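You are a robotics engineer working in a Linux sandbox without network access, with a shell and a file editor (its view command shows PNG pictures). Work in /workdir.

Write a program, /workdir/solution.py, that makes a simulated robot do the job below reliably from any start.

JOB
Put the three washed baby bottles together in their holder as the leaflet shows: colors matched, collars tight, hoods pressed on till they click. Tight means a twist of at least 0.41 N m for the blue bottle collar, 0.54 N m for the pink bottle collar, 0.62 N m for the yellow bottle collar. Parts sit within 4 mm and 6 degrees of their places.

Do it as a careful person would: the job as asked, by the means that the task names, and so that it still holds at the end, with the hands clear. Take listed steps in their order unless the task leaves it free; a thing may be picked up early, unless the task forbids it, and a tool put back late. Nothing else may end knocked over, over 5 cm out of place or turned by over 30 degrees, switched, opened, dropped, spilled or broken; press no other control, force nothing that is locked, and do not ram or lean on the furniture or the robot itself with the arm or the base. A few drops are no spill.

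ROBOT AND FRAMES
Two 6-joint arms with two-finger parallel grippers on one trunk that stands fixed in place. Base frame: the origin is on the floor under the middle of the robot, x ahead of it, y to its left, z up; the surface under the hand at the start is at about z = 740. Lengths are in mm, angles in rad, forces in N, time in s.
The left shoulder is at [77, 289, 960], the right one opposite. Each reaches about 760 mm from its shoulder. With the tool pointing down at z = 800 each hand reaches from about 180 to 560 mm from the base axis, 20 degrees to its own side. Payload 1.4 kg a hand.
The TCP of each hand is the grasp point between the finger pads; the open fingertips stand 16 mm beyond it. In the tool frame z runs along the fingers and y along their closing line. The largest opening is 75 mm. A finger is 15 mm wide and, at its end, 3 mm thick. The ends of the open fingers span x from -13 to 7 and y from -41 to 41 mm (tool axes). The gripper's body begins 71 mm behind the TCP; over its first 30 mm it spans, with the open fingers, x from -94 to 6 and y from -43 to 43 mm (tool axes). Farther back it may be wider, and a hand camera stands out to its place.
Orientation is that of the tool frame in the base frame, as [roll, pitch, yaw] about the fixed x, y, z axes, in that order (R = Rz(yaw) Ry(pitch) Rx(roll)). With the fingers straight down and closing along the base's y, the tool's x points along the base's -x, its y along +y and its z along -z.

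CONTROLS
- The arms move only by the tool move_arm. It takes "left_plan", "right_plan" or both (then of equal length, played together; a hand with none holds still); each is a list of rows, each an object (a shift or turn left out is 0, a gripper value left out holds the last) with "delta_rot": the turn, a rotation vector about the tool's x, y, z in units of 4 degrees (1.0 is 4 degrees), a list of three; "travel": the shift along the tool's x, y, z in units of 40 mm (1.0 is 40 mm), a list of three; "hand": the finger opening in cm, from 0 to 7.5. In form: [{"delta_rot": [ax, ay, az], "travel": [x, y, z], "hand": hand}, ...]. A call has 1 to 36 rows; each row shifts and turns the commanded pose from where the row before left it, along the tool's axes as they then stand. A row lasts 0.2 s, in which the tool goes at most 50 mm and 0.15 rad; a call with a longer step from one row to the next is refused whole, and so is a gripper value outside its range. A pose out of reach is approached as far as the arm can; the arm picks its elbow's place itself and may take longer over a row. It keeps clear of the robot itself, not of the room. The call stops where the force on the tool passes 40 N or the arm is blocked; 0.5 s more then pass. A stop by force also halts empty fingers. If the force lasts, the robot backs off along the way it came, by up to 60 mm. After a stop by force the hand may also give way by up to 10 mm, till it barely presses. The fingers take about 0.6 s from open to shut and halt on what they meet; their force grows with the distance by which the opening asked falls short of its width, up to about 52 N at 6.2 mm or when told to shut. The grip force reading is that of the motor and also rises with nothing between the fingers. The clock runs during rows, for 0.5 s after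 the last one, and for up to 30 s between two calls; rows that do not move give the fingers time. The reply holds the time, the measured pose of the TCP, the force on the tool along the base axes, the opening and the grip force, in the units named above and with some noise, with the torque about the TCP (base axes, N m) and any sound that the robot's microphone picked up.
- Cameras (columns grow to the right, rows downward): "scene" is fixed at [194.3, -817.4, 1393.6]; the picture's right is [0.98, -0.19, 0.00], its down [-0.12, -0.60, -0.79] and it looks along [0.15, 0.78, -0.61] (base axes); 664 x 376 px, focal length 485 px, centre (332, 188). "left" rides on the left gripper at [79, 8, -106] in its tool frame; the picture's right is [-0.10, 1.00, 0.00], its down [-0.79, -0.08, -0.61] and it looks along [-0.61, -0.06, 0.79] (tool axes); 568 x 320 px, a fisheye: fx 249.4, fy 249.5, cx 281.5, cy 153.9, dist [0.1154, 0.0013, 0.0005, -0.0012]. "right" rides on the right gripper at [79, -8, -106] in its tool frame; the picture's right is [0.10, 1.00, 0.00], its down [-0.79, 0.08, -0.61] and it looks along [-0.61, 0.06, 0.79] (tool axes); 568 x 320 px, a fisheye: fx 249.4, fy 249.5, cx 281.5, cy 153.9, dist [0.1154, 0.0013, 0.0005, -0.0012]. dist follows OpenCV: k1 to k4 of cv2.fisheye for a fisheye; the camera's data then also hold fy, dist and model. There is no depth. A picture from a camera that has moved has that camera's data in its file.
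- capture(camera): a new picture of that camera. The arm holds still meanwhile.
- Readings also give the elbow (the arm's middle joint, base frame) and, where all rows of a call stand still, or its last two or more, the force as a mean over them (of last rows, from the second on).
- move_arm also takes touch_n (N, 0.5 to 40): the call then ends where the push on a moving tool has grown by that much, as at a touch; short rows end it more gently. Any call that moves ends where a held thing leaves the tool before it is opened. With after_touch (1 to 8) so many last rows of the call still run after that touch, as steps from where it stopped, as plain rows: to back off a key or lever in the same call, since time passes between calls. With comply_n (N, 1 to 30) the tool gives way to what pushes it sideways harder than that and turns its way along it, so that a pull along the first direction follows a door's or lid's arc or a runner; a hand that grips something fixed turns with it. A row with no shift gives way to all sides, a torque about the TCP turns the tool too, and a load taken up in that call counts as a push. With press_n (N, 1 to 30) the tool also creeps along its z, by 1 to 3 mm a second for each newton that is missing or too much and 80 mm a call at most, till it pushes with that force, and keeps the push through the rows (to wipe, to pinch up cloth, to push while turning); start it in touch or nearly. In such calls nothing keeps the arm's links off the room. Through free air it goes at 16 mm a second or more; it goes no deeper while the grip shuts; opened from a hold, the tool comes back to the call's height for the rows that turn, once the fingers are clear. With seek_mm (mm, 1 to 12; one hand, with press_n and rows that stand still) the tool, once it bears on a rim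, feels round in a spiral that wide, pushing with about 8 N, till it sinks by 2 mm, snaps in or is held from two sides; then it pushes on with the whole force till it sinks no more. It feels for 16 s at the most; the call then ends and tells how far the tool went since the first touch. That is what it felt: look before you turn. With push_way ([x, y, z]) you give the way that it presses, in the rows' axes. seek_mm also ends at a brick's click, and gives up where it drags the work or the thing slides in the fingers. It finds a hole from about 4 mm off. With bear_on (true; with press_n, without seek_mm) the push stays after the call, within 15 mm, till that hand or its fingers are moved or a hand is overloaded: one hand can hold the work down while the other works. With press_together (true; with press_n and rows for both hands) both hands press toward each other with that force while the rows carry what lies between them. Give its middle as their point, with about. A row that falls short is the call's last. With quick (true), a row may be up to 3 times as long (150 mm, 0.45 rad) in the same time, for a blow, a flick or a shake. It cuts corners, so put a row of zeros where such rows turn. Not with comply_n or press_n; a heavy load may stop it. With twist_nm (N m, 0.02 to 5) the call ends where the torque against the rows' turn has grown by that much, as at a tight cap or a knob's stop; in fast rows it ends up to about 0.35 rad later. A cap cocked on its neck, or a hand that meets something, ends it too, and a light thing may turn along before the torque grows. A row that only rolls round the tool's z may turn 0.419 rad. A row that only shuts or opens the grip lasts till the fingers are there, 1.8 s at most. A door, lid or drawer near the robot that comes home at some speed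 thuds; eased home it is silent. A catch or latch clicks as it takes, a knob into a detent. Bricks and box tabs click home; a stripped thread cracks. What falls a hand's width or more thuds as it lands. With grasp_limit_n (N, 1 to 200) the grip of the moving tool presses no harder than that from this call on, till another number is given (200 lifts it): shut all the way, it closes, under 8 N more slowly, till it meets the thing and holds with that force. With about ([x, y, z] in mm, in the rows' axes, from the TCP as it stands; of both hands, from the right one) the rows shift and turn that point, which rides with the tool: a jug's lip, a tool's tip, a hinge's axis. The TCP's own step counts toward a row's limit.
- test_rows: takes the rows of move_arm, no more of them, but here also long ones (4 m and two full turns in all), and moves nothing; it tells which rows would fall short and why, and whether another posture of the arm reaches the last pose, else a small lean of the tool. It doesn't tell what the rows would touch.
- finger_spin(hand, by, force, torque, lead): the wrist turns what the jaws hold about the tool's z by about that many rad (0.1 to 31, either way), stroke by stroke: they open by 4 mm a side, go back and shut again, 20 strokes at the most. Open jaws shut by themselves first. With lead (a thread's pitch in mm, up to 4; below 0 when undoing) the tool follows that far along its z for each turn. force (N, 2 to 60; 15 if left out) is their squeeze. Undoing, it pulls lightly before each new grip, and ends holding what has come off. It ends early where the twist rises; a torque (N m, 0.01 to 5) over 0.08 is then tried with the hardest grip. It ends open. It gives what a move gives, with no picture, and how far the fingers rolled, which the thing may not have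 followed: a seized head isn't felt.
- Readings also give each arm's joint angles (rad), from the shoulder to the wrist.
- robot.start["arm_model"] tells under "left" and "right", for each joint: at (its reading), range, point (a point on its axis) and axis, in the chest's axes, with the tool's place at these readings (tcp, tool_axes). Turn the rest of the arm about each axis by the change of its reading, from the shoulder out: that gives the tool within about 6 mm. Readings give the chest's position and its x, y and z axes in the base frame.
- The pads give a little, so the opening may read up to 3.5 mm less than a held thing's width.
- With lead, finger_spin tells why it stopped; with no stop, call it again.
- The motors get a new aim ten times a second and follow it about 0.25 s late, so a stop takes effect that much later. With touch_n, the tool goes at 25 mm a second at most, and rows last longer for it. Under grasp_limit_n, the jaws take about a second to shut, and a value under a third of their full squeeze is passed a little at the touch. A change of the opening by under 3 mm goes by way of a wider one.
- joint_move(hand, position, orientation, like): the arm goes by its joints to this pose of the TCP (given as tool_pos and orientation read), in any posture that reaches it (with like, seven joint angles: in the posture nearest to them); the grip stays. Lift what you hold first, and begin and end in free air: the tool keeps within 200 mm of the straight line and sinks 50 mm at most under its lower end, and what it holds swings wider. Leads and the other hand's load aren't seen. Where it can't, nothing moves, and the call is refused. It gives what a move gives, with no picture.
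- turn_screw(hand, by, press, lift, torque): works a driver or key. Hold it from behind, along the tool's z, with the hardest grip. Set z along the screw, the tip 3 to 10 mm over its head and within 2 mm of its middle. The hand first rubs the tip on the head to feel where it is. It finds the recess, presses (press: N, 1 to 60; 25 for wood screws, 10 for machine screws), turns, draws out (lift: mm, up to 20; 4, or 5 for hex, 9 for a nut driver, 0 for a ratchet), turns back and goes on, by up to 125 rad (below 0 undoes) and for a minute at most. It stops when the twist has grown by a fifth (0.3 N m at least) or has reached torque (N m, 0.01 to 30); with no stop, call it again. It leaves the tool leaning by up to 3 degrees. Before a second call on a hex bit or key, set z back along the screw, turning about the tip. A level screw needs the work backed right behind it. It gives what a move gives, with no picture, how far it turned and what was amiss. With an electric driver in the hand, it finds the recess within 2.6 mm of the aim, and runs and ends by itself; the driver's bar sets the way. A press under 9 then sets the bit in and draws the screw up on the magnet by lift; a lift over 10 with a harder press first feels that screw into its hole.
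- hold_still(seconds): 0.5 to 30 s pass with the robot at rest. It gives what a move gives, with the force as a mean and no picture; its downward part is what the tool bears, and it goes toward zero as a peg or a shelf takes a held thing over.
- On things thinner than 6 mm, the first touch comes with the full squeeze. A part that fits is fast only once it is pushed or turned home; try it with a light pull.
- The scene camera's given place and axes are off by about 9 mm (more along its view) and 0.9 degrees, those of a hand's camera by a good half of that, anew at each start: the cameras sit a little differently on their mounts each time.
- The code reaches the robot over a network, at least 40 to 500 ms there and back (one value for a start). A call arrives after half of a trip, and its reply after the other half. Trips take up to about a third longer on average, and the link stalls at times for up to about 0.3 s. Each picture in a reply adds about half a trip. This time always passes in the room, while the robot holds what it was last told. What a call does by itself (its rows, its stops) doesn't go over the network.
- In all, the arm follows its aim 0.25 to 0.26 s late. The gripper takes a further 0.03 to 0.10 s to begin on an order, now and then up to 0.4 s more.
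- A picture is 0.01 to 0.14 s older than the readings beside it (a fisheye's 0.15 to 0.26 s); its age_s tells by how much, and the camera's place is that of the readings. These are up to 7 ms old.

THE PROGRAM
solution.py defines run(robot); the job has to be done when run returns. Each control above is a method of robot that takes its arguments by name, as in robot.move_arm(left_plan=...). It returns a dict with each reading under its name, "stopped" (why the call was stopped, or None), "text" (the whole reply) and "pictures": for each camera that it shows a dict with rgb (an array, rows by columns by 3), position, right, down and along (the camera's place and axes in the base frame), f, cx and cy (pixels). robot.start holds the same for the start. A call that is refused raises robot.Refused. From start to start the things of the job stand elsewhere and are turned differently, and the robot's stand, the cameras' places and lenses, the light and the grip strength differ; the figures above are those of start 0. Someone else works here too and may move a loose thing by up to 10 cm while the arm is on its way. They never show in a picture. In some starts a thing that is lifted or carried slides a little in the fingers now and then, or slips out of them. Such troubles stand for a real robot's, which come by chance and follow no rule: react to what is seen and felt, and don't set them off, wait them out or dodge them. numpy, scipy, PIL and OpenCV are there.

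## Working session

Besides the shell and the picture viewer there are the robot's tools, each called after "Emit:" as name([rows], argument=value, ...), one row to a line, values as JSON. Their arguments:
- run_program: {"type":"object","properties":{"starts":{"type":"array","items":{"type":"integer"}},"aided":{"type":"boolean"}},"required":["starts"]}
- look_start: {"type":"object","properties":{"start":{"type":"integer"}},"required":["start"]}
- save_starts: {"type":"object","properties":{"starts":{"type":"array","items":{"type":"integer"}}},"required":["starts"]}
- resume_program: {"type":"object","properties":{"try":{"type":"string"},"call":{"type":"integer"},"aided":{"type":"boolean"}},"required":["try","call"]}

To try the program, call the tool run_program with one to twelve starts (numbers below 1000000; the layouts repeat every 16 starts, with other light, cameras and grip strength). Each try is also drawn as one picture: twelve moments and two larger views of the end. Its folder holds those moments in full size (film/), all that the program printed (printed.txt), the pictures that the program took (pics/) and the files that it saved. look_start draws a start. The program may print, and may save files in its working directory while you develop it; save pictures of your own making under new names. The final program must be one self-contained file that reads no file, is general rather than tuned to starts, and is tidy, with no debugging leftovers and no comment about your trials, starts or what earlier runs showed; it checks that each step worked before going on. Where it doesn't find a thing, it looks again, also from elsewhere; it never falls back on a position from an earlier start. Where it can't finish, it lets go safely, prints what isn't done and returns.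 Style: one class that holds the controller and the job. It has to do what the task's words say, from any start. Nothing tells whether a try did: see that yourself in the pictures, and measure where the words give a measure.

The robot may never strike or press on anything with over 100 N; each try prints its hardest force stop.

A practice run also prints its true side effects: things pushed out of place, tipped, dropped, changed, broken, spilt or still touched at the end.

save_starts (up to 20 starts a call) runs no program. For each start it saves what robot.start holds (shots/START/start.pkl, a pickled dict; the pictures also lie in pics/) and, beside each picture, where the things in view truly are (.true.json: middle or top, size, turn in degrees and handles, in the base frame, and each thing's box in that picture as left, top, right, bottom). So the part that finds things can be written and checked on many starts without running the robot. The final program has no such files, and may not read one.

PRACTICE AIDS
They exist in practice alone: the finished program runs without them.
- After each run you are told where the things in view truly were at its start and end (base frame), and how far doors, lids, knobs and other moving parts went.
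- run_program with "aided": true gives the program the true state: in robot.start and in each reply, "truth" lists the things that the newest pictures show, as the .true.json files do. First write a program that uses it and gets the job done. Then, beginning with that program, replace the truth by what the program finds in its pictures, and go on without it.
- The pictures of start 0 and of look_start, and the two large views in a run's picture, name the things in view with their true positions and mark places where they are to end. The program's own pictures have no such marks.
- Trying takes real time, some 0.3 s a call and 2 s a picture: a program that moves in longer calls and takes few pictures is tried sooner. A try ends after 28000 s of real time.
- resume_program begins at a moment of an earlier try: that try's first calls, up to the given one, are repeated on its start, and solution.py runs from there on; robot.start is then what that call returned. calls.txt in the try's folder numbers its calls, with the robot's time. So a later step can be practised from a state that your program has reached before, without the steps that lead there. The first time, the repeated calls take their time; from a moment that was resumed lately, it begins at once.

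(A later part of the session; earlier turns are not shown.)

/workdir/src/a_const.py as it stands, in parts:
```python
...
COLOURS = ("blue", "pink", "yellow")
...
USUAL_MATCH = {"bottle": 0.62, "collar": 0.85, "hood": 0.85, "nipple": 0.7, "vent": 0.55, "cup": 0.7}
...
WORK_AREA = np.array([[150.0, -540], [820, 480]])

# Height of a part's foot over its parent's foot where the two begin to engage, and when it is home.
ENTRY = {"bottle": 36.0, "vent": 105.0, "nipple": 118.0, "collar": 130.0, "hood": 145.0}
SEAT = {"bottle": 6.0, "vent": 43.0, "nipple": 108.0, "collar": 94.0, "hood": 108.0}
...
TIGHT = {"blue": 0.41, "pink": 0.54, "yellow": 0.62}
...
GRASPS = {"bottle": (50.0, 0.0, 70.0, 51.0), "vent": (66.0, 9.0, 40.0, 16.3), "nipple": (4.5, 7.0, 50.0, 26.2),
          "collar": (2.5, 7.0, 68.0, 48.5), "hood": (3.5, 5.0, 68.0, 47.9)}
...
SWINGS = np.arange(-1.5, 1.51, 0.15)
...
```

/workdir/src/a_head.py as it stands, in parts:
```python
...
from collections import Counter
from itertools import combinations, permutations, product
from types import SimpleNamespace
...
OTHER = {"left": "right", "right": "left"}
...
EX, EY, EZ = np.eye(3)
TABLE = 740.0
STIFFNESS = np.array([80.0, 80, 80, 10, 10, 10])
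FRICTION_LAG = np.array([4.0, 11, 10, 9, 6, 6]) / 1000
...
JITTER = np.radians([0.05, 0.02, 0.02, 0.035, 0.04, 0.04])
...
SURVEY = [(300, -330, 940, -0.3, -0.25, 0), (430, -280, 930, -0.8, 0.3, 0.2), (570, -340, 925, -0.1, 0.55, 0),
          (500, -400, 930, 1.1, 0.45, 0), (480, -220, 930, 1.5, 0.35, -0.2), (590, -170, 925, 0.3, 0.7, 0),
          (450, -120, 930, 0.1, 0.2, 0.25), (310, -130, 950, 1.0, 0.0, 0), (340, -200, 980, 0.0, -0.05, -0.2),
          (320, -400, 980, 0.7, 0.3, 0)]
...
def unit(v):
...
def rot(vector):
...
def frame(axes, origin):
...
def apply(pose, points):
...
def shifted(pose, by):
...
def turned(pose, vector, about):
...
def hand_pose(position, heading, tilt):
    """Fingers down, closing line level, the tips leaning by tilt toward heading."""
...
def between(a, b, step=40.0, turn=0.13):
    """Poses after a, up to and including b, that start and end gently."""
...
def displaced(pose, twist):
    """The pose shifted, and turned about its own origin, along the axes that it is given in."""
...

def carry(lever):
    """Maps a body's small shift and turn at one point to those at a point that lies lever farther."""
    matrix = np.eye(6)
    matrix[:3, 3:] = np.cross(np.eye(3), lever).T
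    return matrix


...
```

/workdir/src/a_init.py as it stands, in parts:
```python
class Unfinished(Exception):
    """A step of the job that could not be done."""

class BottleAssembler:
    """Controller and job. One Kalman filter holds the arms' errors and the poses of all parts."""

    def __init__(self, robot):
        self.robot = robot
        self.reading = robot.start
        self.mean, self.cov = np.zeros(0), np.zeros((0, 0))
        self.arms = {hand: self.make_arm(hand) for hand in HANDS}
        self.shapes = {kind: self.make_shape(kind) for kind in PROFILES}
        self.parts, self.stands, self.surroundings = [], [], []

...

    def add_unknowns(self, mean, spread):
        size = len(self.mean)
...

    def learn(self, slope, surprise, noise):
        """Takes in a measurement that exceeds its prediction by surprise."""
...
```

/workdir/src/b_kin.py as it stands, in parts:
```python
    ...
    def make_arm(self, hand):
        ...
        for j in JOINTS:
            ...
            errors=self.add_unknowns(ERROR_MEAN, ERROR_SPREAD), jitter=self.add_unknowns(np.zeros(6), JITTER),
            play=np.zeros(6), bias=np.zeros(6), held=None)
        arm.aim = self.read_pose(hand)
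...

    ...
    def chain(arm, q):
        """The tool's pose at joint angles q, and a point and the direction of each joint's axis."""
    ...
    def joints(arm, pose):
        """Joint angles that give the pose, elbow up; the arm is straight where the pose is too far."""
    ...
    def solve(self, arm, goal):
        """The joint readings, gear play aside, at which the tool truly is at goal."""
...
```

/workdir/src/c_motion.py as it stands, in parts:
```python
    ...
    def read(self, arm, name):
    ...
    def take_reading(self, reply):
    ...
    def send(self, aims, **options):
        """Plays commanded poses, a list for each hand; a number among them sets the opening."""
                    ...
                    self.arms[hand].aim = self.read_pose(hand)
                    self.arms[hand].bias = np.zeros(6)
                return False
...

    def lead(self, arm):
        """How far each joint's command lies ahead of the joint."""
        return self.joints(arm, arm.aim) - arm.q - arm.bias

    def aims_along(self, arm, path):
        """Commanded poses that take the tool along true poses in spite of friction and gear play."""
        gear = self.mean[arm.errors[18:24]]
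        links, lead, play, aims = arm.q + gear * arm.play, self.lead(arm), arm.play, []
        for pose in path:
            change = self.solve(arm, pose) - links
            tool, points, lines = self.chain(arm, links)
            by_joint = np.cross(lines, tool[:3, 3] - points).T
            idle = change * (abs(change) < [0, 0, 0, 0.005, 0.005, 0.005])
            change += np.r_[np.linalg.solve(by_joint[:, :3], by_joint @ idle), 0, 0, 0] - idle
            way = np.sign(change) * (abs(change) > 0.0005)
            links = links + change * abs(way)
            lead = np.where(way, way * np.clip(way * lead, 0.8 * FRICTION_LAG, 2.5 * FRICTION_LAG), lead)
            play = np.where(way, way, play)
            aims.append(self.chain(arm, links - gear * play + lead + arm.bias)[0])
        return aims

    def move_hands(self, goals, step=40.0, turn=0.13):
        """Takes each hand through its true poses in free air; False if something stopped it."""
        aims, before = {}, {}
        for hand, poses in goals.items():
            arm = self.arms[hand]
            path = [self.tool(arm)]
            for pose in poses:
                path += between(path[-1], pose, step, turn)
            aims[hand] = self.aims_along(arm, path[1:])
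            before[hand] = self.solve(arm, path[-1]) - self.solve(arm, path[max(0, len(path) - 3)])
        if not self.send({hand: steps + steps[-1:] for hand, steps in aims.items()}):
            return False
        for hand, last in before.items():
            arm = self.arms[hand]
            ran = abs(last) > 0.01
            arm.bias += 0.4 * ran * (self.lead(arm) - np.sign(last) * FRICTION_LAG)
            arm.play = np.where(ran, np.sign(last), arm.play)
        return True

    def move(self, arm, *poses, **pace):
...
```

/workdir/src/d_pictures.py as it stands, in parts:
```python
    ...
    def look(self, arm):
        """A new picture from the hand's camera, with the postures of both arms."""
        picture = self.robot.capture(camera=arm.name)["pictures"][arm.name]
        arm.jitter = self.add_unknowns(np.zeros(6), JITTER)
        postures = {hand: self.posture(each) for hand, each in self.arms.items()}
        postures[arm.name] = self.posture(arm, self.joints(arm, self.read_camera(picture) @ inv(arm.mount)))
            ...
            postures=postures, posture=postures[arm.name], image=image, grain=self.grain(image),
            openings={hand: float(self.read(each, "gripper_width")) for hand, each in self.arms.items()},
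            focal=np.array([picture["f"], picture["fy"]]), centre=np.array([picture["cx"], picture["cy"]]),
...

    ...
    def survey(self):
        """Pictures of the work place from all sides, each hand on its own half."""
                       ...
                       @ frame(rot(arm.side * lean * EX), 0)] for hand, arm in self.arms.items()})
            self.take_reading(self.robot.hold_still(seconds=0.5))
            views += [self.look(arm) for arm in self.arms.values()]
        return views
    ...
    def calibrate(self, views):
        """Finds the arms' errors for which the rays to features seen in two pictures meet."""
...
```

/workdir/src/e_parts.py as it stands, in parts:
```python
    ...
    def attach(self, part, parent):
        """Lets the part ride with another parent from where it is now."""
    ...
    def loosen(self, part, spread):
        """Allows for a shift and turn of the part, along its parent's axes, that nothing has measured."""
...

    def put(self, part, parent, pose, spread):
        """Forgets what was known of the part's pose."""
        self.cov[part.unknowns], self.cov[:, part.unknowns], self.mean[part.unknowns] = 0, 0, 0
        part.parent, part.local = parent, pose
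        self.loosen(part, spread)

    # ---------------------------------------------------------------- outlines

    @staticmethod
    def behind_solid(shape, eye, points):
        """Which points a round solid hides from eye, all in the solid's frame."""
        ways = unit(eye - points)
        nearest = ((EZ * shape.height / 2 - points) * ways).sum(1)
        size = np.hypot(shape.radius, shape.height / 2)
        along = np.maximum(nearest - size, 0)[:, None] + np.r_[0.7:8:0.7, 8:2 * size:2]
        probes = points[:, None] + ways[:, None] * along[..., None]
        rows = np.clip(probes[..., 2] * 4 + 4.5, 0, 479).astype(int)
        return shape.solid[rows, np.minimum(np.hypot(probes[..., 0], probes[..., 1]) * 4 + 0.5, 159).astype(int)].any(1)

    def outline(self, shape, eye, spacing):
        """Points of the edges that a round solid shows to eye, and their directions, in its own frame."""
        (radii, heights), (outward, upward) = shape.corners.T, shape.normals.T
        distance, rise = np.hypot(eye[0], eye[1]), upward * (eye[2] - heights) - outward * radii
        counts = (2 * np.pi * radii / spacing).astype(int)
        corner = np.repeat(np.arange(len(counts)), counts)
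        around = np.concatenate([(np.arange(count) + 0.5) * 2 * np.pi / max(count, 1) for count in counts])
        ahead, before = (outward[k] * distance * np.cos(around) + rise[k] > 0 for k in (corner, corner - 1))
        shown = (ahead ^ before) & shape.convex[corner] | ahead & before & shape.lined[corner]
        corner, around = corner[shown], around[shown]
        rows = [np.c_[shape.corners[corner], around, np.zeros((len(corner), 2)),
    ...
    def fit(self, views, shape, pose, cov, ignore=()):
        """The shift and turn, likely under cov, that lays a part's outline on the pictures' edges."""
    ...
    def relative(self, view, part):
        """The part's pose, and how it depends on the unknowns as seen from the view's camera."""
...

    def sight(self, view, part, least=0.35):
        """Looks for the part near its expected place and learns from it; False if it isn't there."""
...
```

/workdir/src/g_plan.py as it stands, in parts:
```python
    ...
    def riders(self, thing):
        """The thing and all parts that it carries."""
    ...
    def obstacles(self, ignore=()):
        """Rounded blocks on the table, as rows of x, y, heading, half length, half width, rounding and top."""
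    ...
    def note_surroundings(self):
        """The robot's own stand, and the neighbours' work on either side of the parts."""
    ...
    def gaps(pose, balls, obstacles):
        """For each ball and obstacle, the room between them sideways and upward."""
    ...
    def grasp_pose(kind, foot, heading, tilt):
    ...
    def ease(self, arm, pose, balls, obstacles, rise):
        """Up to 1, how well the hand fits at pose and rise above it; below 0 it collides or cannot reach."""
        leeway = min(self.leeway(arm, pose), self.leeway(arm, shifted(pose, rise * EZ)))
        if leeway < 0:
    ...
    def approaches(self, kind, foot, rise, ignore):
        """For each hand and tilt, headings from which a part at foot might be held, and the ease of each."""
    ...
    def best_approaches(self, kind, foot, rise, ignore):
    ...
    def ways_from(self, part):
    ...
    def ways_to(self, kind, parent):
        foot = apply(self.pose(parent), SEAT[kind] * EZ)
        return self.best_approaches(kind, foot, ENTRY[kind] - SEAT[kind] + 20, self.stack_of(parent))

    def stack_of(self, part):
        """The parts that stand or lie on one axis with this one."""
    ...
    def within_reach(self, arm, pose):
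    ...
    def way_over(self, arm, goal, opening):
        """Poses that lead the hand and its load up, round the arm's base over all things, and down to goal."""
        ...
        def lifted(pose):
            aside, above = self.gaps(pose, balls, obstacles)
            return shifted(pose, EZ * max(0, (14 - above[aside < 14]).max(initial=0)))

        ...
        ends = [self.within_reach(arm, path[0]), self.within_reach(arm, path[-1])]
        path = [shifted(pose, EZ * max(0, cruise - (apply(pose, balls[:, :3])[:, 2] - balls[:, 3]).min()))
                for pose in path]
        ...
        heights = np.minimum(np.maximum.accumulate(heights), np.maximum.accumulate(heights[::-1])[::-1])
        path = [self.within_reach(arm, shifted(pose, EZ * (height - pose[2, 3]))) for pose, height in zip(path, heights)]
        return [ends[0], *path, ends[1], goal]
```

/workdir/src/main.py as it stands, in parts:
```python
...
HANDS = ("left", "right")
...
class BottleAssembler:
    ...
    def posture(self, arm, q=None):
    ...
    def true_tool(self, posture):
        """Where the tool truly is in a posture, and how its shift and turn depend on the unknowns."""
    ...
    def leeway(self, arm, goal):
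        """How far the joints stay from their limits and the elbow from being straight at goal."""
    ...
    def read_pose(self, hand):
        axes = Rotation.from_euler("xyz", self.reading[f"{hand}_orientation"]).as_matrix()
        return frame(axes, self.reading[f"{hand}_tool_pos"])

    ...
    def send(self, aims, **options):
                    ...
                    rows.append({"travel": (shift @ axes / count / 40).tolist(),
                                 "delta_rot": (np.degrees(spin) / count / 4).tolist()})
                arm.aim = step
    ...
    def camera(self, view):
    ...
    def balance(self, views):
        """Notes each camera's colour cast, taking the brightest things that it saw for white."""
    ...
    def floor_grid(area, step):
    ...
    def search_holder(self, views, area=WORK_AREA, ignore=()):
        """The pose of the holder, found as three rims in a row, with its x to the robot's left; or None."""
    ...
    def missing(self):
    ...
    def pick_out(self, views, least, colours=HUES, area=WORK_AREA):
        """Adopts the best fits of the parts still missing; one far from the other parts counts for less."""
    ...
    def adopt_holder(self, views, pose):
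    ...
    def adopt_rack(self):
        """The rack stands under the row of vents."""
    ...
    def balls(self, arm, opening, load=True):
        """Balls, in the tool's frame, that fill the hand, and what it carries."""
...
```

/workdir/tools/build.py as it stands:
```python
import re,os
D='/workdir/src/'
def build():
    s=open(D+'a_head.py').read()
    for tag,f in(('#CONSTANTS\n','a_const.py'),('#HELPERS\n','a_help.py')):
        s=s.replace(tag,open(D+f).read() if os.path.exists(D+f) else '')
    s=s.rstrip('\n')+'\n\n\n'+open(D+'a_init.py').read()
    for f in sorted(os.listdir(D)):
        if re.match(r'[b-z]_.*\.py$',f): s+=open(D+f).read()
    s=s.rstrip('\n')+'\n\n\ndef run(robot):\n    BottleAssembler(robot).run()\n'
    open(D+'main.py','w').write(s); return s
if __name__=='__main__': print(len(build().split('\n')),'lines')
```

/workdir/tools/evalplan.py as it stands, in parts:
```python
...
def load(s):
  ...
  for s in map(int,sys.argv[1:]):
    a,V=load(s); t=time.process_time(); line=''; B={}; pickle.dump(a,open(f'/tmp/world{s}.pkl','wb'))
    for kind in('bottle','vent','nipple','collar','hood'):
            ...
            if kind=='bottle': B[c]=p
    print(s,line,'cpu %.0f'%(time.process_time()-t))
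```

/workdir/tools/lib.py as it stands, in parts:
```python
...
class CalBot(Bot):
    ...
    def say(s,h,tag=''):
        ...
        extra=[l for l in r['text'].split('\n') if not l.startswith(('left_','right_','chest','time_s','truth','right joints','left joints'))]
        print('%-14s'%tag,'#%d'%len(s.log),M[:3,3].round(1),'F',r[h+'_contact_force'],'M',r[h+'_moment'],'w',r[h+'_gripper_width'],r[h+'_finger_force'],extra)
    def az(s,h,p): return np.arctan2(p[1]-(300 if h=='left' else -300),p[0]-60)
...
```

```bash
cd /workdir; python - <<'E'
import re
def sub(f,a,b,n=1):
    s=open('src/'+f).read(); assert a in s,(f,a); open('src/'+f,'w').write(s.replace(a,b) if n==0 else s.replace(a,b,n))
def cut(f,a,b,new):
    s=open('src/'+f).read(); i=s.index(a); j=s.index(b,i) if b else len(s); open('src/'+f,'w').write(s[:i]+new+s[j:])
cut('a_const.py',"# Height of a part's foot over","TIGHT",'''# Height of a part's foot over that of its cup or bottle: clear of all below it, just before the fit
# gets close, where it comes to rest, and home.
HEIGHTS = {"bottle": (36, 41, 6, 6), "vent": (105, 51, 43, 43), "nipple": (118, 117, 108, 108),
           "collar": (145, 117, 100, 94), "hood": (145, 121, 111, 108)}
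''')
sub('g_plan.py','''        foot = apply(self.pose(parent), SEAT[kind] * EZ)
        return self.best_approaches(kind, foot, ENTRY[kind] - SEAT[kind] + 20, self.stack_of(parent))''',
'''        clear, _, rest, _ = HEIGHTS[kind]
        return self.best_approaches(kind, apply(self.pose(parent), rest * EZ), clear - rest + 15, self.stack_of(parent))''')
sub('a_head.py','def carry(lever)','''def leaning(a, b):
    """The least turn that takes direction a to direction b."""
    return unit(np.cross(a, b)) * np.arctan2(norm(np.cross(a, b)), a @ b)


def raised(pose, height):
    return shifted(pose, height * EZ)


def carry(lever)''')
sub('a_head.py','combinations, permutations, product','combinations, cycle, product')
sub('a_init.py','''        self.shapes =''','''        self.jitters = cycle([self.add_unknowns(np.zeros(6), JITTER) for _ in range(2 * len(SURVEY) + 4)])
        self.shapes =''')
sub('a_init.py','''    def learn(''','''    def forget(self, unknowns, spread):
        self.cov[unknowns], self.cov[:, unknowns], self.mean[unknowns] = 0, 0, 0
        self.cov[unknowns, unknowns] = np.square(spread)

    def learn(''')
sub('d_pictures.py','''        arm.jitter = self.add_unknowns(np.zeros(6), JITTER)
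''','''        arm.jitter = next(self.jitters)
        self.forget(arm.jitter, JITTER)
''')
sub('d_pictures.py','''            self.take_reading(self.robot.hold_still(seconds=0.5))
''','')
cut('e_parts.py','    def put(','    # ---------------------------------------------------------------- outlines','''    def put(self, part, parent, pose, spread):
        """Forgets what was known of the part's pose."""
        part.parent, part.local = parent, pose
        self.forget(part.unknowns, spread)

    def local(self, part):
        return displaced(part.local, self.mean[part.unknowns])

    def pin(self, part, foot, axis, spread):
        """Learns that the part has this foot and axis in its parent's frame."""
        slope, now = np.zeros((6, len(self.mean))), self.local(part)
        slope[:, part.unknowns] = np.eye(6)
        self.learn(slope, np.r_[foot - now[:3, 3], leaning(now[:3, 2], axis)], np.diag(np.square(spread)))

    def chain_of(self, part):
        """The part and the things on the table that carry it."""
        return [part] + (self.chain_of(part.parent) if hasattr(part.parent, "kind") else [])

    def disturb(self, part, size):
        """Allows for the part, and what carries it, having been pushed by about size."""
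        for each in self.chain_of(part):
            if each.parent is None:
                self.loosen(each, size * np.array([1, 1, 0, 0, 0, 0 if each.shape else 0.008]))
            elif hasattr(each.parent, "mount"):
                self.loosen(each, size * np.array([1, 0, 1, 0, 0.02, 0]))
            elif each.kind != "cup":
                self.loosen(each, min(size, 1) * np.array([0.4, 0.4, 0.2, 0.004, 0.004, 0]))

''')
cut('e_parts.py','    def sight(',None,'''    def sight(self, view, part):
        """Looks for the part near its expected place and learns from it.

        Gives how well its outline matched, 1 being usual, or None if it is out of sight."""
        pose, slope, ray = self.relative(view, part)
        cov, usual = slope @ self.cov @ slope.T, USUAL_MATCH[part.kind]
        found = self.fit([view], part.shape, pose, cov + np.diag(np.square([1, 1, 1, 0.006, 0.006, 0.006])), [part])
        if not found or len(found.outlines[0].pixels) < 25 or found.outlines[0].share < 0.15:
            return None
        if found.match < 0.7 * usual:
            slack = [5, 5, 5, 0.08, 0.08, 0.08] if self.carrier(part) else [5, 5, 1.5, 0.01, 0.01, 0.01]
            other = self.fit([view], part.shape, pose, cov + np.diag(np.square(slack)), [part])
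            if other and other.match > max(0.75 * usual, found.match + 0.25 * usual):
                found = other
        if found.match > 0.55 * usual:
            edges = found.outlines[0]
            root = np.linalg.cholesky(edges.slope.T * edges.trust @ edges.slope + 1e-6 * np.eye(6)).T
            blur = np.diag(np.square([0.1 + 0.15 * edges.pixel] * 3 + [0.01] * 3))
            blur[:3, :3] += np.outer(ray, ray) * (0.005 + 0.2 * edges.pixel / part.shape.radius) ** 2
            centred = root @ carry(-pose[:3, 2] * part.shape.height / 2)
            surprise = np.linalg.solve(root.T, edges.slope.T @ (edges.trust * edges.offsets))
            noise = np.eye(6) + centred @ blur @ centred.T
            if surprise @ inv(root @ cov @ root.T + noise) @ surprise > 20:
                self.disturb(part, max(1, norm(found.twist[:3])))
            self.learn(root @ slope, surprise, noise)
        return found.match / usual

    def carrier(self, part):
        """The arm that carries the part, or None."""
        return self.chain_of(part)[-1].parent

''')
cut('c_motion.py','    def lead(',None,'''    def lead(self, arm):
        """How far each joint's command lies ahead of the joint, pushing aside."""
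        return self.joints(arm, arm.aim) - arm.q - arm.bias - arm.strain

    def aims_along(self, arm, path, push):
        """Commanded poses that take the tool along true poses in spite of friction and gear play."""
        gear = self.mean[arm.errors[18:24]]
        links, lead, play, aims = arm.q + gear * arm.play, self.lead(arm), arm.play, []
        for pose in path:
            change = self.solve(arm, pose) - links
            tool, points, lines = self.chain(arm, links)
            by_joint = np.cross(lines, tool[:3, 3] - points).T
            idle = change * (abs(change) < [0, 0, 0, 0.005, 0.005, 0.005])
            change += np.r_[np.linalg.solve(by_joint[:, :3], by_joint @ idle), 0, 0, 0] - idle
            way = np.sign(change) * (abs(change) > 0.0005)
            links = links + change * abs(way)
            lead = np.where(way, way * np.clip(way * lead, 0.8 * FRICTION_LAG, 2.5 * FRICTION_LAG), lead)
            play = np.where(way, way, play)
            arm.strain += (-push * by_joint[2] / 1000 / STIFFNESS - arm.strain) * min(1, (len(aims) + 1) / 3)
            aims.append(self.chain(arm, links - gear * play + lead + arm.bias + arm.strain)[0])
        return aims

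    def move_hands(self, goals, step=40.0, turn=0.13, opening=None, push=None):
        """Takes each hand through its true poses, in free air or with a downward push; False if it was stopped."""
        aims, before = {}, {}
        for hand, poses in goals.items():
            arm = self.arms[hand]
            path = [self.tool(arm)] * (4 if push else 1)
            for pose in poses:
                path += between(path[-1], pose, step, turn)
            steps = self.aims_along(arm, path[1:], push or 0)
            aims[hand] = [opening] * (opening is not None) + steps + steps[-1:] * (3 if step > 20 else 2)
            before[hand] = self.solve(arm, path[-1]) - self.solve(arm, path[max(0, len(path) - 3)])
        if not self.send(aims):
            return False
        for hand, last in before.items() if push is None else ():
            arm = self.arms[hand]
            ran = abs(last) > 0.01
            arm.bias += 0.4 * ran * (self.lead(arm) - np.sign(last) * FRICTION_LAG)
            arm.play = np.where(ran, np.sign(last), arm.play)
        return True

    def move(self, arm, *poses, **manner):
        """Moves one hand; if something stops it, it backs off upward and the step is given up."""
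        if not self.move_hands({arm.name: poses}, **manner):
            raise Mishap(f"the {arm.name} hand was stopped: {self.reading['stopped']}")

    def settle(self, arm, goal, within=0.8, tries=3):
        for _ in range(tries):
            if norm((self.tool(arm) - goal)[:3, 3] * [1, 1, 0.6]) > within:
                self.move(arm, goal, step=6)

    def slack(self, arm):
        """The commanded pose at which the hand stays where it is and presses on nothing."""
        arm.strain = np.zeros(6)
        return self.chain(arm, arm.q + arm.bias)[0]

    def grip(self, arm, opening):
        self.send({arm.name: [opening]})
        return float(self.read(arm, "gripper_width"))

    def let_go(self, arm, opening):
        self.send({arm.name: [self.slack(arm)] * 3 + [opening]})

''')
sub('c_motion.py','self.arms[hand].bias = np.zeros(6)','self.arms[hand].bias, self.arms[hand].strain = np.zeros((2, 6))')
sub('b_kin.py','bias=np.zeros(6), held=None','bias=np.zeros(6), strain=np.zeros(6), parked=False')
sub('a_init.py','class BottleAssembler','''class Mishap(Exception):
    """Something went otherwise than planned; the step is worth another try."""


class BottleAssembler''')
sub('g_plan.py','shifted(pose, rise * EZ)','raised(pose, rise)')
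sub('g_plan.py','shifted(pose, EZ * max(0, (14','raised(pose, max(0, (14')
sub('g_plan.py','shifted(pose, EZ * max(0, cruise','raised(pose, max(0, cruise')
sub('g_plan.py','shifted(pose, EZ * (height - pose[2, 3]))','raised(pose, height - pose[2, 3])')
E
cat >> src/a_const.py <<'E'
PARKING = (283.0, 418.0, 1000.0)
TWIST_PLACE = np.array([370.0, 0, 888])
E
cat > src/h_handle.py <<'E'
    # ---------------------------------------------------------------- handling

    def travel(self, arm, goal, opening=None):
        """Moves the hand over everything to goal."""
        arm.parked = False
        width = max(opening or 0, self.read(arm, "gripper_width"))
        self.move(arm, *self.way_over(arm, goal, width), opening=opening)

    def park(self, arm):
        if not arm.parked:
            self.travel(arm, hand_pose(np.array(PARKING) * [1, arm.side, 1], 0.3 * arm.side, 0.3))
            arm.parked = True

    def inspect(self, arm, needed, others=()):
        """Takes a picture and learns from the parts in it; those needed must be where they are expected."""
        view = self.look(arm)
        for part in others:
            if all(part is not each for each in needed):
                self.sight(view, part)
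        for part in needed:
            match = self.sight(view, part)
            if match is not None and match < 0.55:
                raise Mishap(f"the {part.colour} {part.kind} is not where it was")
        return view

    def near(self, point, distance=110):
        return [part for part in self.parts if norm((self.pose(part)[:3, 3] - point)[:2]) < distance]

    def close_on(self, arm, kind):
        width = self.grip(arm, 0)
        if abs(width - GRASPS[kind][3]) > 3.5:
            self.let_go(arm, GRASPS[kind][2])
            raise Mishap(f"the fingers closed to {width:.0f} mm on the {kind}")

    def take_over(self, arm, part):
        """Notes that the hand carries the part, centred between its fingers."""
        self.disturb(part, 0.7)
        self.attach(part, arm)
        self.loosen(part, [0.7, 2, 0.7, 0.02, 0.012, 0.02])
        self.pin(part, part.local[:3, 3] * [1, 0, 1], unit(part.local[:3, 2] * [1, 0, 1]), [99, 0.4, 99, 0.004, 9, 0.004])

    def check_hold(self, arm, kind):
        if self.read(arm, "gripper_width") < GRASPS[kind][3] - 4:
            raise Mishap(f"the {kind} slipped from the fingers")

    def reach_for(self, arm, part, heading, tilt, deeper=0.0):
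        """Brings the open fingers round a standing part."""
        def goal(rise=0.0):
            return raised(self.grasp_pose(part.kind, self.pose(part)[:3, 3], heading, tilt), rise - deeper)

        self.park(self.arms[OTHER[arm.name]])
        top = max(self.pose(each)[2, 3] + each.shape.height for each in self.stack_of(part))
        rise = top - self.pose(part)[2, 3] - GRASPS[part.kind][0] + 18
        self.travel(arm, goal(rise), GRASPS[part.kind][2])
        self.inspect(arm, [part], self.near(self.pose(part)[:3, 3]))
        self.move(arm, goal(rise - 12), goal(), step=12)
        self.inspect(arm, [part])
        self.settle(arm, goal(), within=1.3)

    def fetch(self, arm, part, heading, tilt):
        self.reach_for(arm, part, heading, tilt)
        self.close_on(arm, part.kind)
        self.take_over(arm, part)
        self.inspect(arm, [part])
        self.move(arm, raised(self.tool(arm), 70 if part.kind == "vent" else 20), step=12)
        self.check_hold(arm, part.kind)

    def holding_at(self, arm, part, target, heading, tilt):
        """The hand's pose at which the part that it carries has the target's foot and axis."""
        held, pose = inv(self.tool(arm)) @ self.pose(part), hand_pose(0, heading, tilt)
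        axes = rot(leaning(pose[:3, :3] @ held[:3, 2], target[:3, 2])) @ pose[:3, :3]
        return frame(axes, target[:3, 3] - axes @ held[:3, 3])

    def insert(self, arm, part, parent, heading, tilt, gripped=None):
        """Lowers a carried part into or onto its parent until it rests there; the hand keeps hold of it."""
        def goal(height, aside=(0, 0)):
            return self.holding_at(arm, part, self.pose(parent) @ frame(np.eye(3), [*aside, height]), heading, tilt)

        def check():
            self.check_hold(arm, gripped or part.kind)
            self.inspect(arm, [part, parent], self.near(self.pose(parent)[:3, 3]) + self.riders(part))

        clear, close, rest, _ = HEIGHTS[part.kind]
        self.travel(arm, goal(clear + 16))
        check()
        for aside in ((0, 0), (0, 0), (0, 1.2), (0, -1.2), (1.2, 0), (-1.2, 0)):
            self.move(arm, *[goal(clear + 6)] * int(close < clear < self.seating(part, parent)[2]), goal(close, aside), step=10)
            check()
            self.settle(arm, goal(close, aside), within=0.7)
            self.move(arm, goal(rest - 1.5, aside), step=5, push=0)
            self.move(arm, self.tool(arm), push=3)
            self.disturb(parent, 0.4)
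            self.disturb(part, 0.3)
            check()
            if self.seating(part, parent)[2] < rest + 2.2:
                return
        raise Mishap(f"the {part.colour} {part.kind} does not go in")

    def seating(self, part, parent):
        return apply(inv(self.pose(parent)), self.pose(part)[:3, 3])

    def hand_over(self, arm, part, parent, gripped, height):
        """Opens the fingers on a part that rests on its parent at about this height."""
        self.let_go(arm, GRASPS[gripped][2])
        self.attach(part, parent)
        self.loosen(part, [0.7, 0.7, 1.5, 0.02, 0.02, 0])
        self.disturb(parent, 0.4)
        self.pin(part, height * EZ, EZ, [0.5 if part.kind == "bottle" else 1.5] * 2 + [1.5, 0.02, 0.02, 9])

    def withdraw(self, arm, part):
        """Lifts the hand off a stack and makes sure that the part sits as it should."""
        top = max(self.pose(each)[2, 3] + each.shape.height for each in self.stack_of(part))
        self.move(arm, self.within_reach(arm, raised(self.tool(arm), top + 28 - self.tool(arm)[2, 3])), step=15)
        self.inspect(arm, [part], self.stack_of(part))

    def fit_on(self, part, parent, route):
        """Takes a loose part to its place."""
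        arm, kind = self.arms[route.hand], part.kind
        self.fetch(arm, part, route.take, route.tilt)
        self.insert(arm, part, parent, route.give, route.tilt)
        if kind == "hood":
            self.press_home(arm, part, parent)
        self.hand_over(arm, part, parent, kind, HEIGHTS[kind][2 if kind == "collar" else 3])
        self.withdraw(arm, part)
        local = self.local(part)
        if norm(local[:2, 3]) > 3 or local[2, 3] > HEIGHTS[kind][2] + 2.5 or norm(local[:2, 2]) > 0.08:
            raise Mishap(f"the {part.colour} {kind} does not sit right")
        if kind != "collar":
            self.pin(part, HEIGHTS[kind][3] * EZ, EZ, [99, 99, 0.3, 0.008, 0.008, 9])

    def heard(self, *sounds):
        return any(sound in line for line in self.reading["text"].splitlines() if "heard" in line for sound in sounds)

    def press_home(self, arm, hood, bottle):
        for force in (10, 17, 24, 31):
            self.move(arm, self.tool(arm), push=force)
            if self.heard("snap", "click"):
                return
        raise Mishap(f"the {hood.colour} hood does not click")

    def free_spot(self, part, targets):
        """A free place among the parts, and a route there, from which the part is easily taken to targets."""
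        grid = self.floor_grid(WORK_AREA, 15.0).reshape(-1, 3)
        grid = grid[[cv2.pointPolygonTest(self.ground, tuple(point[:2]), False) > 0 for point in grid]]
        room = self.gaps(np.eye(4), np.c_[grid, 0 * grid[:, 0]], self.obstacles([part]))[0].min(1)
        sources, options, rise = self.ways_from(part), [], part.shape.height + 20
        for _ in range(8):
            spot = grid[(np.minimum(room, 70) - 0.02 * norm(grid - TWIST_PLACE, axis=1)).argmax()]
            if room.max() > part.shape.radius + 15:
                ways = self.best_approaches(part.kind, spot, rise, [part])
                route = self.route(sources, ways)
                options.append((min(route.merit, self.route(ways, targets).merit), spot, route))
            room = np.where(norm(grid - spot, axis=1) < 60, 0, room)
        if not options:
            raise Unfinished(f"there is no free place for the {part.colour} {part.kind}")
        return max(options, key=lambda option: option[0])[1:]

    def relay(self, part, targets):
        """Moves a loose part to a place on the table where it is easier to take."""
        spot, route = self.free_spot(part, targets)
        arm, target = self.arms[route.hand], frame(np.eye(3), spot)
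        self.fetch(arm, part, route.take, route.tilt)
        self.travel(arm, self.holding_at(arm, part, raised(target, 25), route.give, route.tilt))
        self.check_hold(arm, part.kind)
        self.inspect(arm, [part], self.near(spot, 160))
        self.move(arm, self.holding_at(arm, part, raised(target, -2), route.give, route.tilt), step=6, push=0)
        self.let_go(arm, GRASPS[part.kind][2])
        self.put(part, None, frame(np.eye(3), [*self.pose(part)[:2, 3], TABLE]), [2, 2, 0.3, 0.002, 0.002, 0.002])
        self.withdraw(arm, part)

    # ---------------------------------------------------------------- collars

    def stroke_plan(self, collar):
        """The hand, tilt and falling run of headings for the longest stroke round a collar on its bottle."""
        options = []
        for (hand, tilt), (headings, ease) in self.approaches(
                "collar", self.pose(collar)[:3, 3] - 6 * EZ, 55, self.stack_of(collar)).items():
            for first, last in combinations(range(len(headings)), 2):
                span, least = headings[last] - headings[first], ease[first:last + 1].min()
                if least > 0 and span < 1.7:
                    options.append((span * min(1, least / 0.6) - 0.5 * abs(tilt - 0.5) - 0.1 * abs(SWINGS[[first, last]].sum()),
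                                    hand, tilt, headings[first:last + 1][::-1]))
        if not options:
            raise Unfinished(f"no hand can turn the {collar.colour} collar")
        return max(options, key=lambda option: option[0])[1:]

    def run_down(self, collar):
        """Screws a collar down in the holder, stroke by stroke, pushing so that the bottle stays."""
        hand, tilt, headings = self.stroke_plan(collar)
        arm, home, span = self.arms[hand], HEIGHTS["collar"][3], headings[0] - headings[-1]
        self.reach_for(arm, collar, headings[0], tilt, deeper=4)
        for stroke in range(int(22 / span)):
            if self.local(collar)[2, 3] < home + 0.8 and stroke * span > 8:
                return arm, headings[0], tilt
            self.close_on(arm, "collar")
            start, foot = self.tool(arm), self.pose(collar)[:3, 3]
            self.move(arm, *[turned(start, (heading - headings[0]) * EZ, foot) for heading in headings[1:]],
                      step=20, turn=0.2, push=12)
            self.let_go(arm, GRASPS["collar"][2])
            self.disturb(collar, 0.6)
            self.loosen(collar, [0, 0, 0.6, 0, 0, 0])
            self.move(arm, *[self.grasp_pose("collar", foot - 4 * EZ, heading, tilt) for heading in headings[-2::-1]],
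                      step=20, turn=0.2)
            self.inspect(arm, [collar], self.stack_of(collar))
            self.settle(arm, self.grasp_pose("collar", self.pose(collar)[:3, 3] - 4 * EZ, headings[0], tilt), within=1.5)
        raise Mishap(f"the {collar.colour} collar does not run down its thread")

    def twist(self, bottle, upper, lower, angle):
        """Turns the collar's hand and the bottle's hand against each other; gives the twist between them."""
        aims = {}
        for arm, way in ((upper, -1), (lower, 1)):
            axis = arm.aim @ inv(self.tool(arm)) @ self.pose(bottle)
            aims[arm.name] = [turned(arm.aim, way * angle * share * axis[:3, 2], axis[:3, 3])
                              for share in (0.35, 0.7, 1, 1, 1)]
        if not self.send(aims):
            raise Mishap(f"the hands were stopped: {self.reading['stopped']}")
        return (self.read(upper, "moment") - self.read(lower, "moment"))[2] / 2

    def tighten(self, collar, upper, heading, tilt):
        """Lifts the bottle by its collar, twists the collar tight against the other hand, and puts the bottle back."""
        bottle, lower = collar.parent, self.arms[OTHER[upper.name]]
        cup, across = bottle.parent, (1.6 if upper.name == "right" else -1.1)
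        self.close_on(upper, "collar")
        self.take_over(upper, bottle)
        self.move(upper, raised(self.tool(upper), 45), step=10)
        station = frame(np.eye(3), TWIST_PLACE)
        for _ in range(8):
            self.travel(upper, self.holding_at(upper, bottle, station, across, tilt))
            self.check_hold(upper, "collar")
            self.inspect(upper, [bottle], self.riders(bottle))
            for back in (110, 45, 0):
                goal = hand_pose(apply(self.pose(bottle), 40 * EZ), -across, 1.35) @ frame(np.eye(3), -back * EZ)
                if back == 110:
                    self.travel(lower, goal, 75)
                else:
                    self.move(lower, goal, step=15)
                self.inspect(lower, [bottle])
            self.settle(lower, hand_pose(apply(self.pose(bottle), 40 * EZ), -across, 1.35), within=1.5)
            self.close_on(lower, "bottle")
            torque, steps = 0, 0
            while torque < 2 * TIGHT[collar.colour] and steps < 16:
                torque, steps = self.twist(bottle, upper, lower, 0.04), steps + 1
            while steps and self.twist(bottle, upper, lower, -0.04) > 0.25:
                steps -= 1
            self.send({upper.name: [self.slack(upper)] * 3, lower.name: [self.slack(lower)] * 3 + [75]})
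            self.move(lower, self.tool(lower) @ frame(np.eye(3), -110 * EZ), step=25)
            self.disturb(bottle, 1)
            if torque >= 2 * TIGHT[collar.colour]:
                break
        self.park(lower)
        self.insert(upper, bottle, cup, heading, tilt, "collar")
        self.hand_over(upper, bottle, cup, "collar", HEIGHTS["bottle"][3])
        self.withdraw(upper, bottle)
        if torque < 2 * TIGHT[collar.colour]:
            raise Mishap(f"the {collar.colour} collar does not get tight")

E
cat > src/i_job.py <<'E'
    # ---------------------------------------------------------------- the job

    def find_parts(self):
        views = self.survey()
        self.calibrate(views)
        self.balance(views)
        self.pick_out(views, 0.85, ("blue", "pink", "green"))
        for least in (0.85, 0.7, 0.5):
            self.pick_out(views, least)
        holder = self.search_holder(views)
        if self.missing() or holder is None:
            raise Unfinished(f"not found: {list(self.missing()) or 'the holder'}")
        self.adopt_holder(views, holder)
        self.adopt_rack()
        self.note_surroundings()
        self.ground = cv2.convexHull(np.float32([self.pose(part)[:2, 3] for part in self.parts]))

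    def on(self, parent, kind):
        return next((part for part in self.parts if part.parent is parent and part.kind == kind), None)

    def place_for(self, kind, colour):
        return self.cups[colour] if kind == "bottle" else self.on(self.cups[colour], "bottle")

    def loose(self, kind):
        return [part for part in self.parts if part.kind == kind and len(self.stack_of(part)) == 1]

    def clear_behind_holder(self):
        """Fetches forward the parts that the bottles would put out of the hands' reach."""
        for part in [each for kind in ("nipple", "collar", "hood") for each in self.loose(kind)]:
            now, around = max(self.ways_from(part).values())[0], self.surroundings
            self.surroundings = around + [[*self.pose(cup)[:2, 3], 0, 0, 0, 26, TABLE + 120] for cup in self.cups.values()]
            later = max(self.ways_from(part).values())[0]
            self.surroundings = around
            if later < min(0.45, now - 0.2):
                self.relay(part, self.ways_to(part.kind, self.cups["pink"]))

    def fit_next(self, kind):
        """Puts one more part of this kind in its place, the easiest first."""
        places = {colour: self.place_for(kind, colour) for colour in COLOURS}
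        targets = {colour: self.ways_to(kind, place) for colour, place in places.items() if not self.on(place, kind)}
        options = [(self.route(sources, targets[colour]), part, colour)
                   for part in self.loose(kind) for sources in [self.ways_from(part)]
                   for colour in targets if part.colour == colour or part.colour not in COLOURS]
        route, part, colour = max(options, key=lambda option: option[0].merit)
        if route.ease < 0.15 and kind == "vent":
            spare = [(self.route(self.ways_from(vent), targets[colour]), vent)
                     for vent in (self.on(place, kind) for place in places.values()) if vent]
            route, part = max(spare + [(route, part)], key=lambda option: option[0].merit)
        elif route.ease < 0.15:
            return self.relay(part, targets[colour])
        self.fit_on(part, places[colour], route)

    def steps(self):
        """The next thing to do, in the leaflet's order, or None when all is done."""
        for kind in HEIGHTS:
            for colour in COLOURS:
                collar = self.on(self.place_for(kind, colour), kind)
                if kind == "collar" and collar and colour not in self.tight:
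                    return lambda: (self.tighten(collar, *self.run_down(collar)), self.tight.add(colour))
            if not all(self.on(self.place_for(kind, colour), kind) for colour in COLOURS):
                return lambda: self.fit_next(kind)

    def run(self):
        self.find_parts()
        self.clear_behind_holder()
        while step := self.steps():
            step()
        for arm in self.arms.values():
            self.park(arm)
E
sed -i 's/^        self.parts, self.stands, self.surroundings = \[\], \[\], \[\]/&\n        self.holder, self.cups, self.ground, self.tight = None, {}, None, set()/' src/a_init.py
python tools/build.py; python - <<'E'
import pickle,numpy as np,os
from PIL import Image
st,L=pickle.load(open('/workdir/runs/020_start0/rec.pkl','rb')); F=sorted(os.listdir('/workdir/runs/020_start0/pics')); print(F[:14],len(F))
e=L[2]; print(e[0],e[2].keys(),{k:v for k,v in e[2]['pictures']['left'].items() if k!='rgb'}); print(e[2]['truth'][:2])
print(open('/workdir/runs/020_start0/calls.txt').read()[:500])
f=[x for x in F if x.endswith('left.png')][1]; print(f,np.abs(np.array(Image.open('/workdir/runs/020_start0/pics/'+f)).astype(int)-e[2]['pictures']['left']['rgb']).max())
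E
```

```text
1438 lines
['000_left.json', '000_left.png', '000_right.json', '000_right.png', '000_scene.json', '000_scene.png', '003_left.json', '003_left.png', '004_right.json', '004_right.png', '008_left.json', '008_left.png', '009_right.json', '009_right.png'] 46
capture dict_keys(['stopped', 'text', 'taken', 'truth', 'pictures']) {'position': array([ 249.7,  323.9, 1064. ]), 'right': array([-0.2032,  0.9789, -0.0247]), 'down': array([0.8928, 0.1956, 0.4057]), 'along': array([ 0.4019,  0.0604, -0.9137]), 'f': 249.4, 'cx': 281.5, 'cy': 153.9, 'fy': 249.5, 'dist': array([ 0.1154,  0.0013,  0.0005, -0.0012]), 'model': 'fisheye', 'age_s': 0.184}
[{'name': 'bottle holder', 'centre': [501.0, -95.0, 758.0], 'size': [256.0, 80.0, 36.0], 'yaw': -89.0, 'tilt': 0, 'foot_top_z': [740.0, 776.0]}, {'name': 'blue baby bottle', 'centre': [439.0, 88.0, 792.0], 'size': [52.0, 52.0, 105.0], 'yaw': -38.0, 'tilt': 0, 'foot_top_z': [740.0, 845.0]}]
1 2.4 s move_arm
2 3.6 s hold_still
3 3.8 s capture
4 4.1 s capture
5 7.0 s move_arm
6 8.2 s hold_still
7 8.3 s capture
8 8.6 s capture
9 11.1 s move_arm
10 12.2 s hold_still
11 12.4 s capture
12 12.6 s capture
13 16.4 s move_arm
14 17.5 s hold_still
15 17.7 s capture
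16 17.9 s capture
17 20.0 s move_arm
18 21.2 s hold_still
19 21.4 s capture
20 21.6 s capture
21 25.3 s move_arm
22 26.5 s hold_still
23 26.6 s capture
24 26.9 s capture
25 29.2 s move_arm
26 30.3 s hold_still
27 30.5 s capture
28 
003_left.png 0
```

```bash
cd /workdir; wc -l src/*.py | tr '\n' ' '; cat > tools/dev.py <<'E'
"""dev harness: recording / replaying robots, traced controller"""
import os; os.environ.setdefault('OMP_NUM_THREADS','1'); os.environ.setdefault('OPENBLAS_NUM_THREADS','1')
import sys; sys.path[:0]=['/workdir/tools','/workdir/src']
import pickle, time, glob, numpy as np, cv2, traceback
cv2.setNumThreads(1)
np.set_printoptions(precision=2,suppress=True,linewidth=190)
class Rec:
    def __init__(s,robot): s.r=robot; s.start=robot.start; s.Refused=robot.Refused; s.log=[]; s.truth=robot.start.get('truth')
    def __getattr__(s,n):
        def f(**k):
            t=time.time(); r=getattr(s.r,n)(**k); c=dict(r)
            if n=='capture': c['pictures']={h:{a:b for a,b in p.items() if a!='rgb'} for h,p in r['pictures'].items()}
            s.log.append((n,k,c,time.time()-t))
            if n=='capture': s.truth=r.get('truth')
            return r
        return f
    def save(s,f='rec.pkl'): pickle.dump((s.start,s.log),open(f,'wb'))
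def picture_files(d): return sorted((f for f in glob.glob(d+'/pics/*.png') if '/000_' not in f),key=lambda f:int(os.path.basename(f).split('_')[0]))
class Replay:
    class Refused(Exception): pass
    class End(BaseException): pass
    def __init__(s,d,i=0): s.start,s.all=pickle.load(open(d+'/rec.pkl','rb')); s.log=s.all[:i]; s.truth=s.start.get('truth'); s.files=picture_files(d)
    def __getattr__(s,n):
        def f(**k):
            while len(s.log)<len(s.all) and s.all[len(s.log)][0]=='hold_still'!=n: s.log.append(s.all[len(s.log)])
            if len(s.log)>=len(s.all): raise s.End('log ended')
            e=s.all[len(s.log)]
            if e[0]!=n: raise s.End('call %d: %s, recorded %s'%(len(s.log),n,e[0]))
            r=e[2]
            if n=='capture':
                s.truth=r.get('truth'); rgb=cv2.imread(s.files[sum(x[0]==n for x in s.log)])[...,::-1]
                r=dict(r,pictures={h:dict(p,rgb=rgb) for h,p in r['pictures'].items()})
            s.log.append(e); return r
        return f
E
cat > tools/traced.py <<'E'
from dev import *
from main import *
import main
class Traced(BottleAssembler):
    events=None; base_call=0; depth=0; quiet=False
    def n(s): return s.base_call+len(s.robot.log)
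    def note(s,tag,**k):
        if s.events is None: s.events=[]
        s.events.append(dict(k,tag=tag,call=s.n(),t=s.reading['time_s']))
    def snap(s): return dict(parts=[(p.kind,p.colour,s.pose(p),getattr(p.parent,'kind',getattr(p.parent,'name',None))) for p in s.parts],tools={h:s.tool(a) for h,a in s.arms.items()})
    def sight(s,view,part):
        m=super().sight(view,part); view.__dict__.setdefault('seen',{})[[p is part for p in s.parts].index(True)]=m; return m
    def look(s,arm):
        v=super().look(arm); s.last=v; v.call=s.n(); v.pic=sum(e[0]=='capture' for e in s.robot.log)-1; return v
    def inspect(s,arm,needed,others=()):
        try: return super().inspect(arm,needed,others)
        finally:
            v=s.last; s.note('inspect',who=sys._getframe(2 if sys._getframe(1).f_code.co_name=='check' else 1).f_code.co_name,hand=arm.name,needed=[[p is q for p in s.parts].index(True) for q in needed],seen=getattr(v,'seen',{}),truth=s.robot.truth,pic=v.pic,camera=s.camera(v),openings=v.openings,**s.snap())
    def checkpoint(s):
        if s.quiet: return
        r,e,l=s.robot,s.events,s.__dict__.pop('last',None); n=s.n(); s.robot=s.events=None
        try: pickle.dump(s,open(f'state{n}.pkl','wb'))
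        finally: s.robot,s.events=r,e
        s.dump()
    def dump(s): s.robot.save(); pickle.dump(s.events,open('events.pkl','wb'))
def _wrap(name,save):
    def f(s,*a,**k):
        if save: s.checkpoint()
        d=' '.join(f'{x.colour} {x.kind}' if hasattr(x,'kind') else x.name if hasattr(x,'mount') else '%s %.2f take %.2f give %.2f ease %.2f'%(x.hand,x.tilt,x.take,x.give,x.ease) if hasattr(x,'take') else '%.2f'%x if isinstance(x,float) else x if isinstance(x,str) else '' for x in a)
        s.note('call',name=name,what=d); r=getattr(BottleAssembler,name)(s,*a,**k)
        s.note('done',name=name,result=r if isinstance(r,(float,str,bool)) else None); return r
    setattr(Traced,name,f)
for name in('fit_on','relay','run_down','tighten','twist','press_home','close_on','recover','find_again','set_upright','steps','next_step'):
    if hasattr(BottleAssembler,name): _wrap(name,name in('steps','next_step','recover'))
def go(robot,resume=None,entry='run'):
    R=Rec(robot); t=time.time()
    if resume:
        a=pickle.load(open(resume,'rb')); a.robot=R; a.base_call=int(resume.split('state')[-1][:-4])
    else: a=Traced(R)
    try: getattr(a,entry)()
    except Exception as e: a.note('crash',text=traceback.format_exc()); print('CRASH',traceback.format_exc()[-700:]); a.checkpoint()
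    finally: a.dump(); print('calls',a.n(),'real %.0f cpu %.0f'%(time.time()-t,time.process_time()))
E
cat > solution.py <<'E'
import sys; sys.path.insert(0,'/workdir/tools')
from traced import go
def run(robot): go(robot)
E
python - <<'E'
s=open('/workdir/src/i_job.py').read()
s=s.replace("""        self.find_parts()
        self.clear_behind_holder()
        while""","""        self.find_parts()
        self.clear_behind_holder()
        self.work()

    def work(self):
        while""")
open('/workdir/src/i_job.py','w').write(s)
E
python tools/build.py
cat > tools/fake.py <<'E'
"""a perfect kinematic robot without pictures: runs the job's logic and checks the paths against the obstacle model"""
from traced import *
class Fake:
    class Refused(Exception): pass
    def __init__(s,a): s.a=a; s.log=[]; s.truth=None; s.r=dict(a.reading); s.cmd={h:a.arms[h].aim.copy() for h in HANDS}; s.rows=0; s.worst={}
    def move_arm(s,**k):
        a=s.a; who=[f.name for f in traceback.extract_stack() if f.filename.endswith('main.py')]; s.rows+=max(len(v) for v in k.values())+2.5
        for h in HANDS:
            arm=a.arms[h]
            for row in k.get(h+'_plan',[]):
                if 'hand' in row:
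                    kind=[f.f_locals.get('kind') for f,_ in traceback.walk_stack(None) if f.f_code.co_name=='close_on']
                    s.r[h+'_gripper_width']=row['hand']*10 or GRASPS[kind[0]][3]
                s.cmd[h]=s.cmd[h]@frame(rot(np.radians(np.array(row.get('delta_rot',[0,0,0]))*4)),np.array(row.get('travel',[0,0,0]))*40)
                q=a.joints(arm,s.cmd[h])-arm.bias-arm.strain; q0=a.joints(arm,s.pose(h)); q=q0+np.sign(q-q0)*np.maximum(abs(q-q0)-FRICTION_LAG,0)
                P=a.chain(arm,q)[0]; s.r[h+'_tool_pos']=P[:3,3]; s.r[h+'_orientation']=Rotation.from_matrix(P[:3,:3]).as_euler('xyz')
                if 'travel' in who:
                    T=a.true_tool(a.posture(arm,q))[0]; g=np.maximum(*a.gaps(T,a.balls(arm,s.r[h+'_gripper_width']),a.obstacles())).min()
                    key=who[who.index('travel')-1]; s.worst[key]=min(s.worst.get(key,(99,))[0],g),
                    s.worst['lee']=min(s.worst.get('lee',(9,))[0],a.leeway(arm,T)),
        if 'twist' in who: s.r['left_moment']=s.r['right_moment']=[0,0,0]; s.k=getattr(s,'k',0)+1; up=[h for h in HANDS if len(a.riders(a.arms[h]))>1][0]; s.r[up+'_moment']=[0,0,[1,2,3,1,0][(s.k-1)%5]]
        s.r['text']='heard: snap'; s.r['stopped']=None; s.log.append(('move_arm',)); return dict(s.r)
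    def pose(s,h): return frame(Rotation.from_euler('xyz',s.r[h+'_orientation']).as_matrix(),s.r[h+'_tool_pos'])
class Blind(Traced):
    quiet=True
    def inspect(s,arm,needed,others=()):
        s.robot.log.append(('capture',))
        if sys._getframe(1).f_code.co_name=='run_down': s.mean[needed[0].unknowns[2]]-=.9
for s in map(int,sys.argv[1:]):
    a=pickle.load(open(f'/tmp/world{s}.pkl','rb')); a.__class__=Blind; a.tight=set(); a.ground=cv2.convexHull(np.float32([a.pose(p)[:2,3] for p in a.parts]))
    for arm in a.arms.values(): arm.strain=np.zeros(6); arm.parked=False
    a.robot=Fake(a); t=time.process_time()
    try: a.clear_behind_holder(); a.work()
    except Exception as e: print(s,traceback.format_exc()[-500:])
    print(s,'calls',len(a.robot.log),'sim s %.0f'%(a.robot.rows*.2),'cpu %.0f'%(time.process_time()-t),{k:round(float(v[0]),2) for k,v in a.robot.worst.items()},[e['what'] for e in a.events if e.get('name')=='relay' and e['tag']=='call'],'min ease',min(float(e['what'].split()[-1]) for e in a.events if e.get('name')=='fit_on' and e['tag']=='call'),sum(e.get('name')=='fit_on' and e['tag']=='call' for e in a.events))
E
python tools/fake.py 0
```

```text
    67 src/a_const.py    121 src/a_head.py     42 src/a_init.py    108 src/b_kin.py    110 src/c_motion.py    120 src/d_pictures.py    242 src/e_parts.py    163 src/f_search.py    137 src/g_plan.py    256 src/h_handle.py     69 src/i_job.py   1437 src/main.py   2872 total 1441 lines
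0 <genexpr>
    d=' '.join(f'{x.colour} {x.kind}' if hasattr(x,'kind') else x.name if hasattr(x,'mount') else '%s %.2f take %.2f give %.2f ease %.2f'%(x.hand,x.tilt,x.take,x.give,x.ease) if hasattr(x,'take') else '%.2f'%x if isinstance(x,float) else x if isinstance(x,str) else '' for x in a)
                                                                                                                                           ^^^^^^
AttributeError: 'numpy.float64' object has no attribute 'hand'

0 calls 225 sim s 379 cpu 11 {'park': 13.97, 'lee': 0.0, 'reach_for': 10.9, 'relay': 15.7, 'insert': 8.34} ['pink hood '] min ease 0.44 10
```

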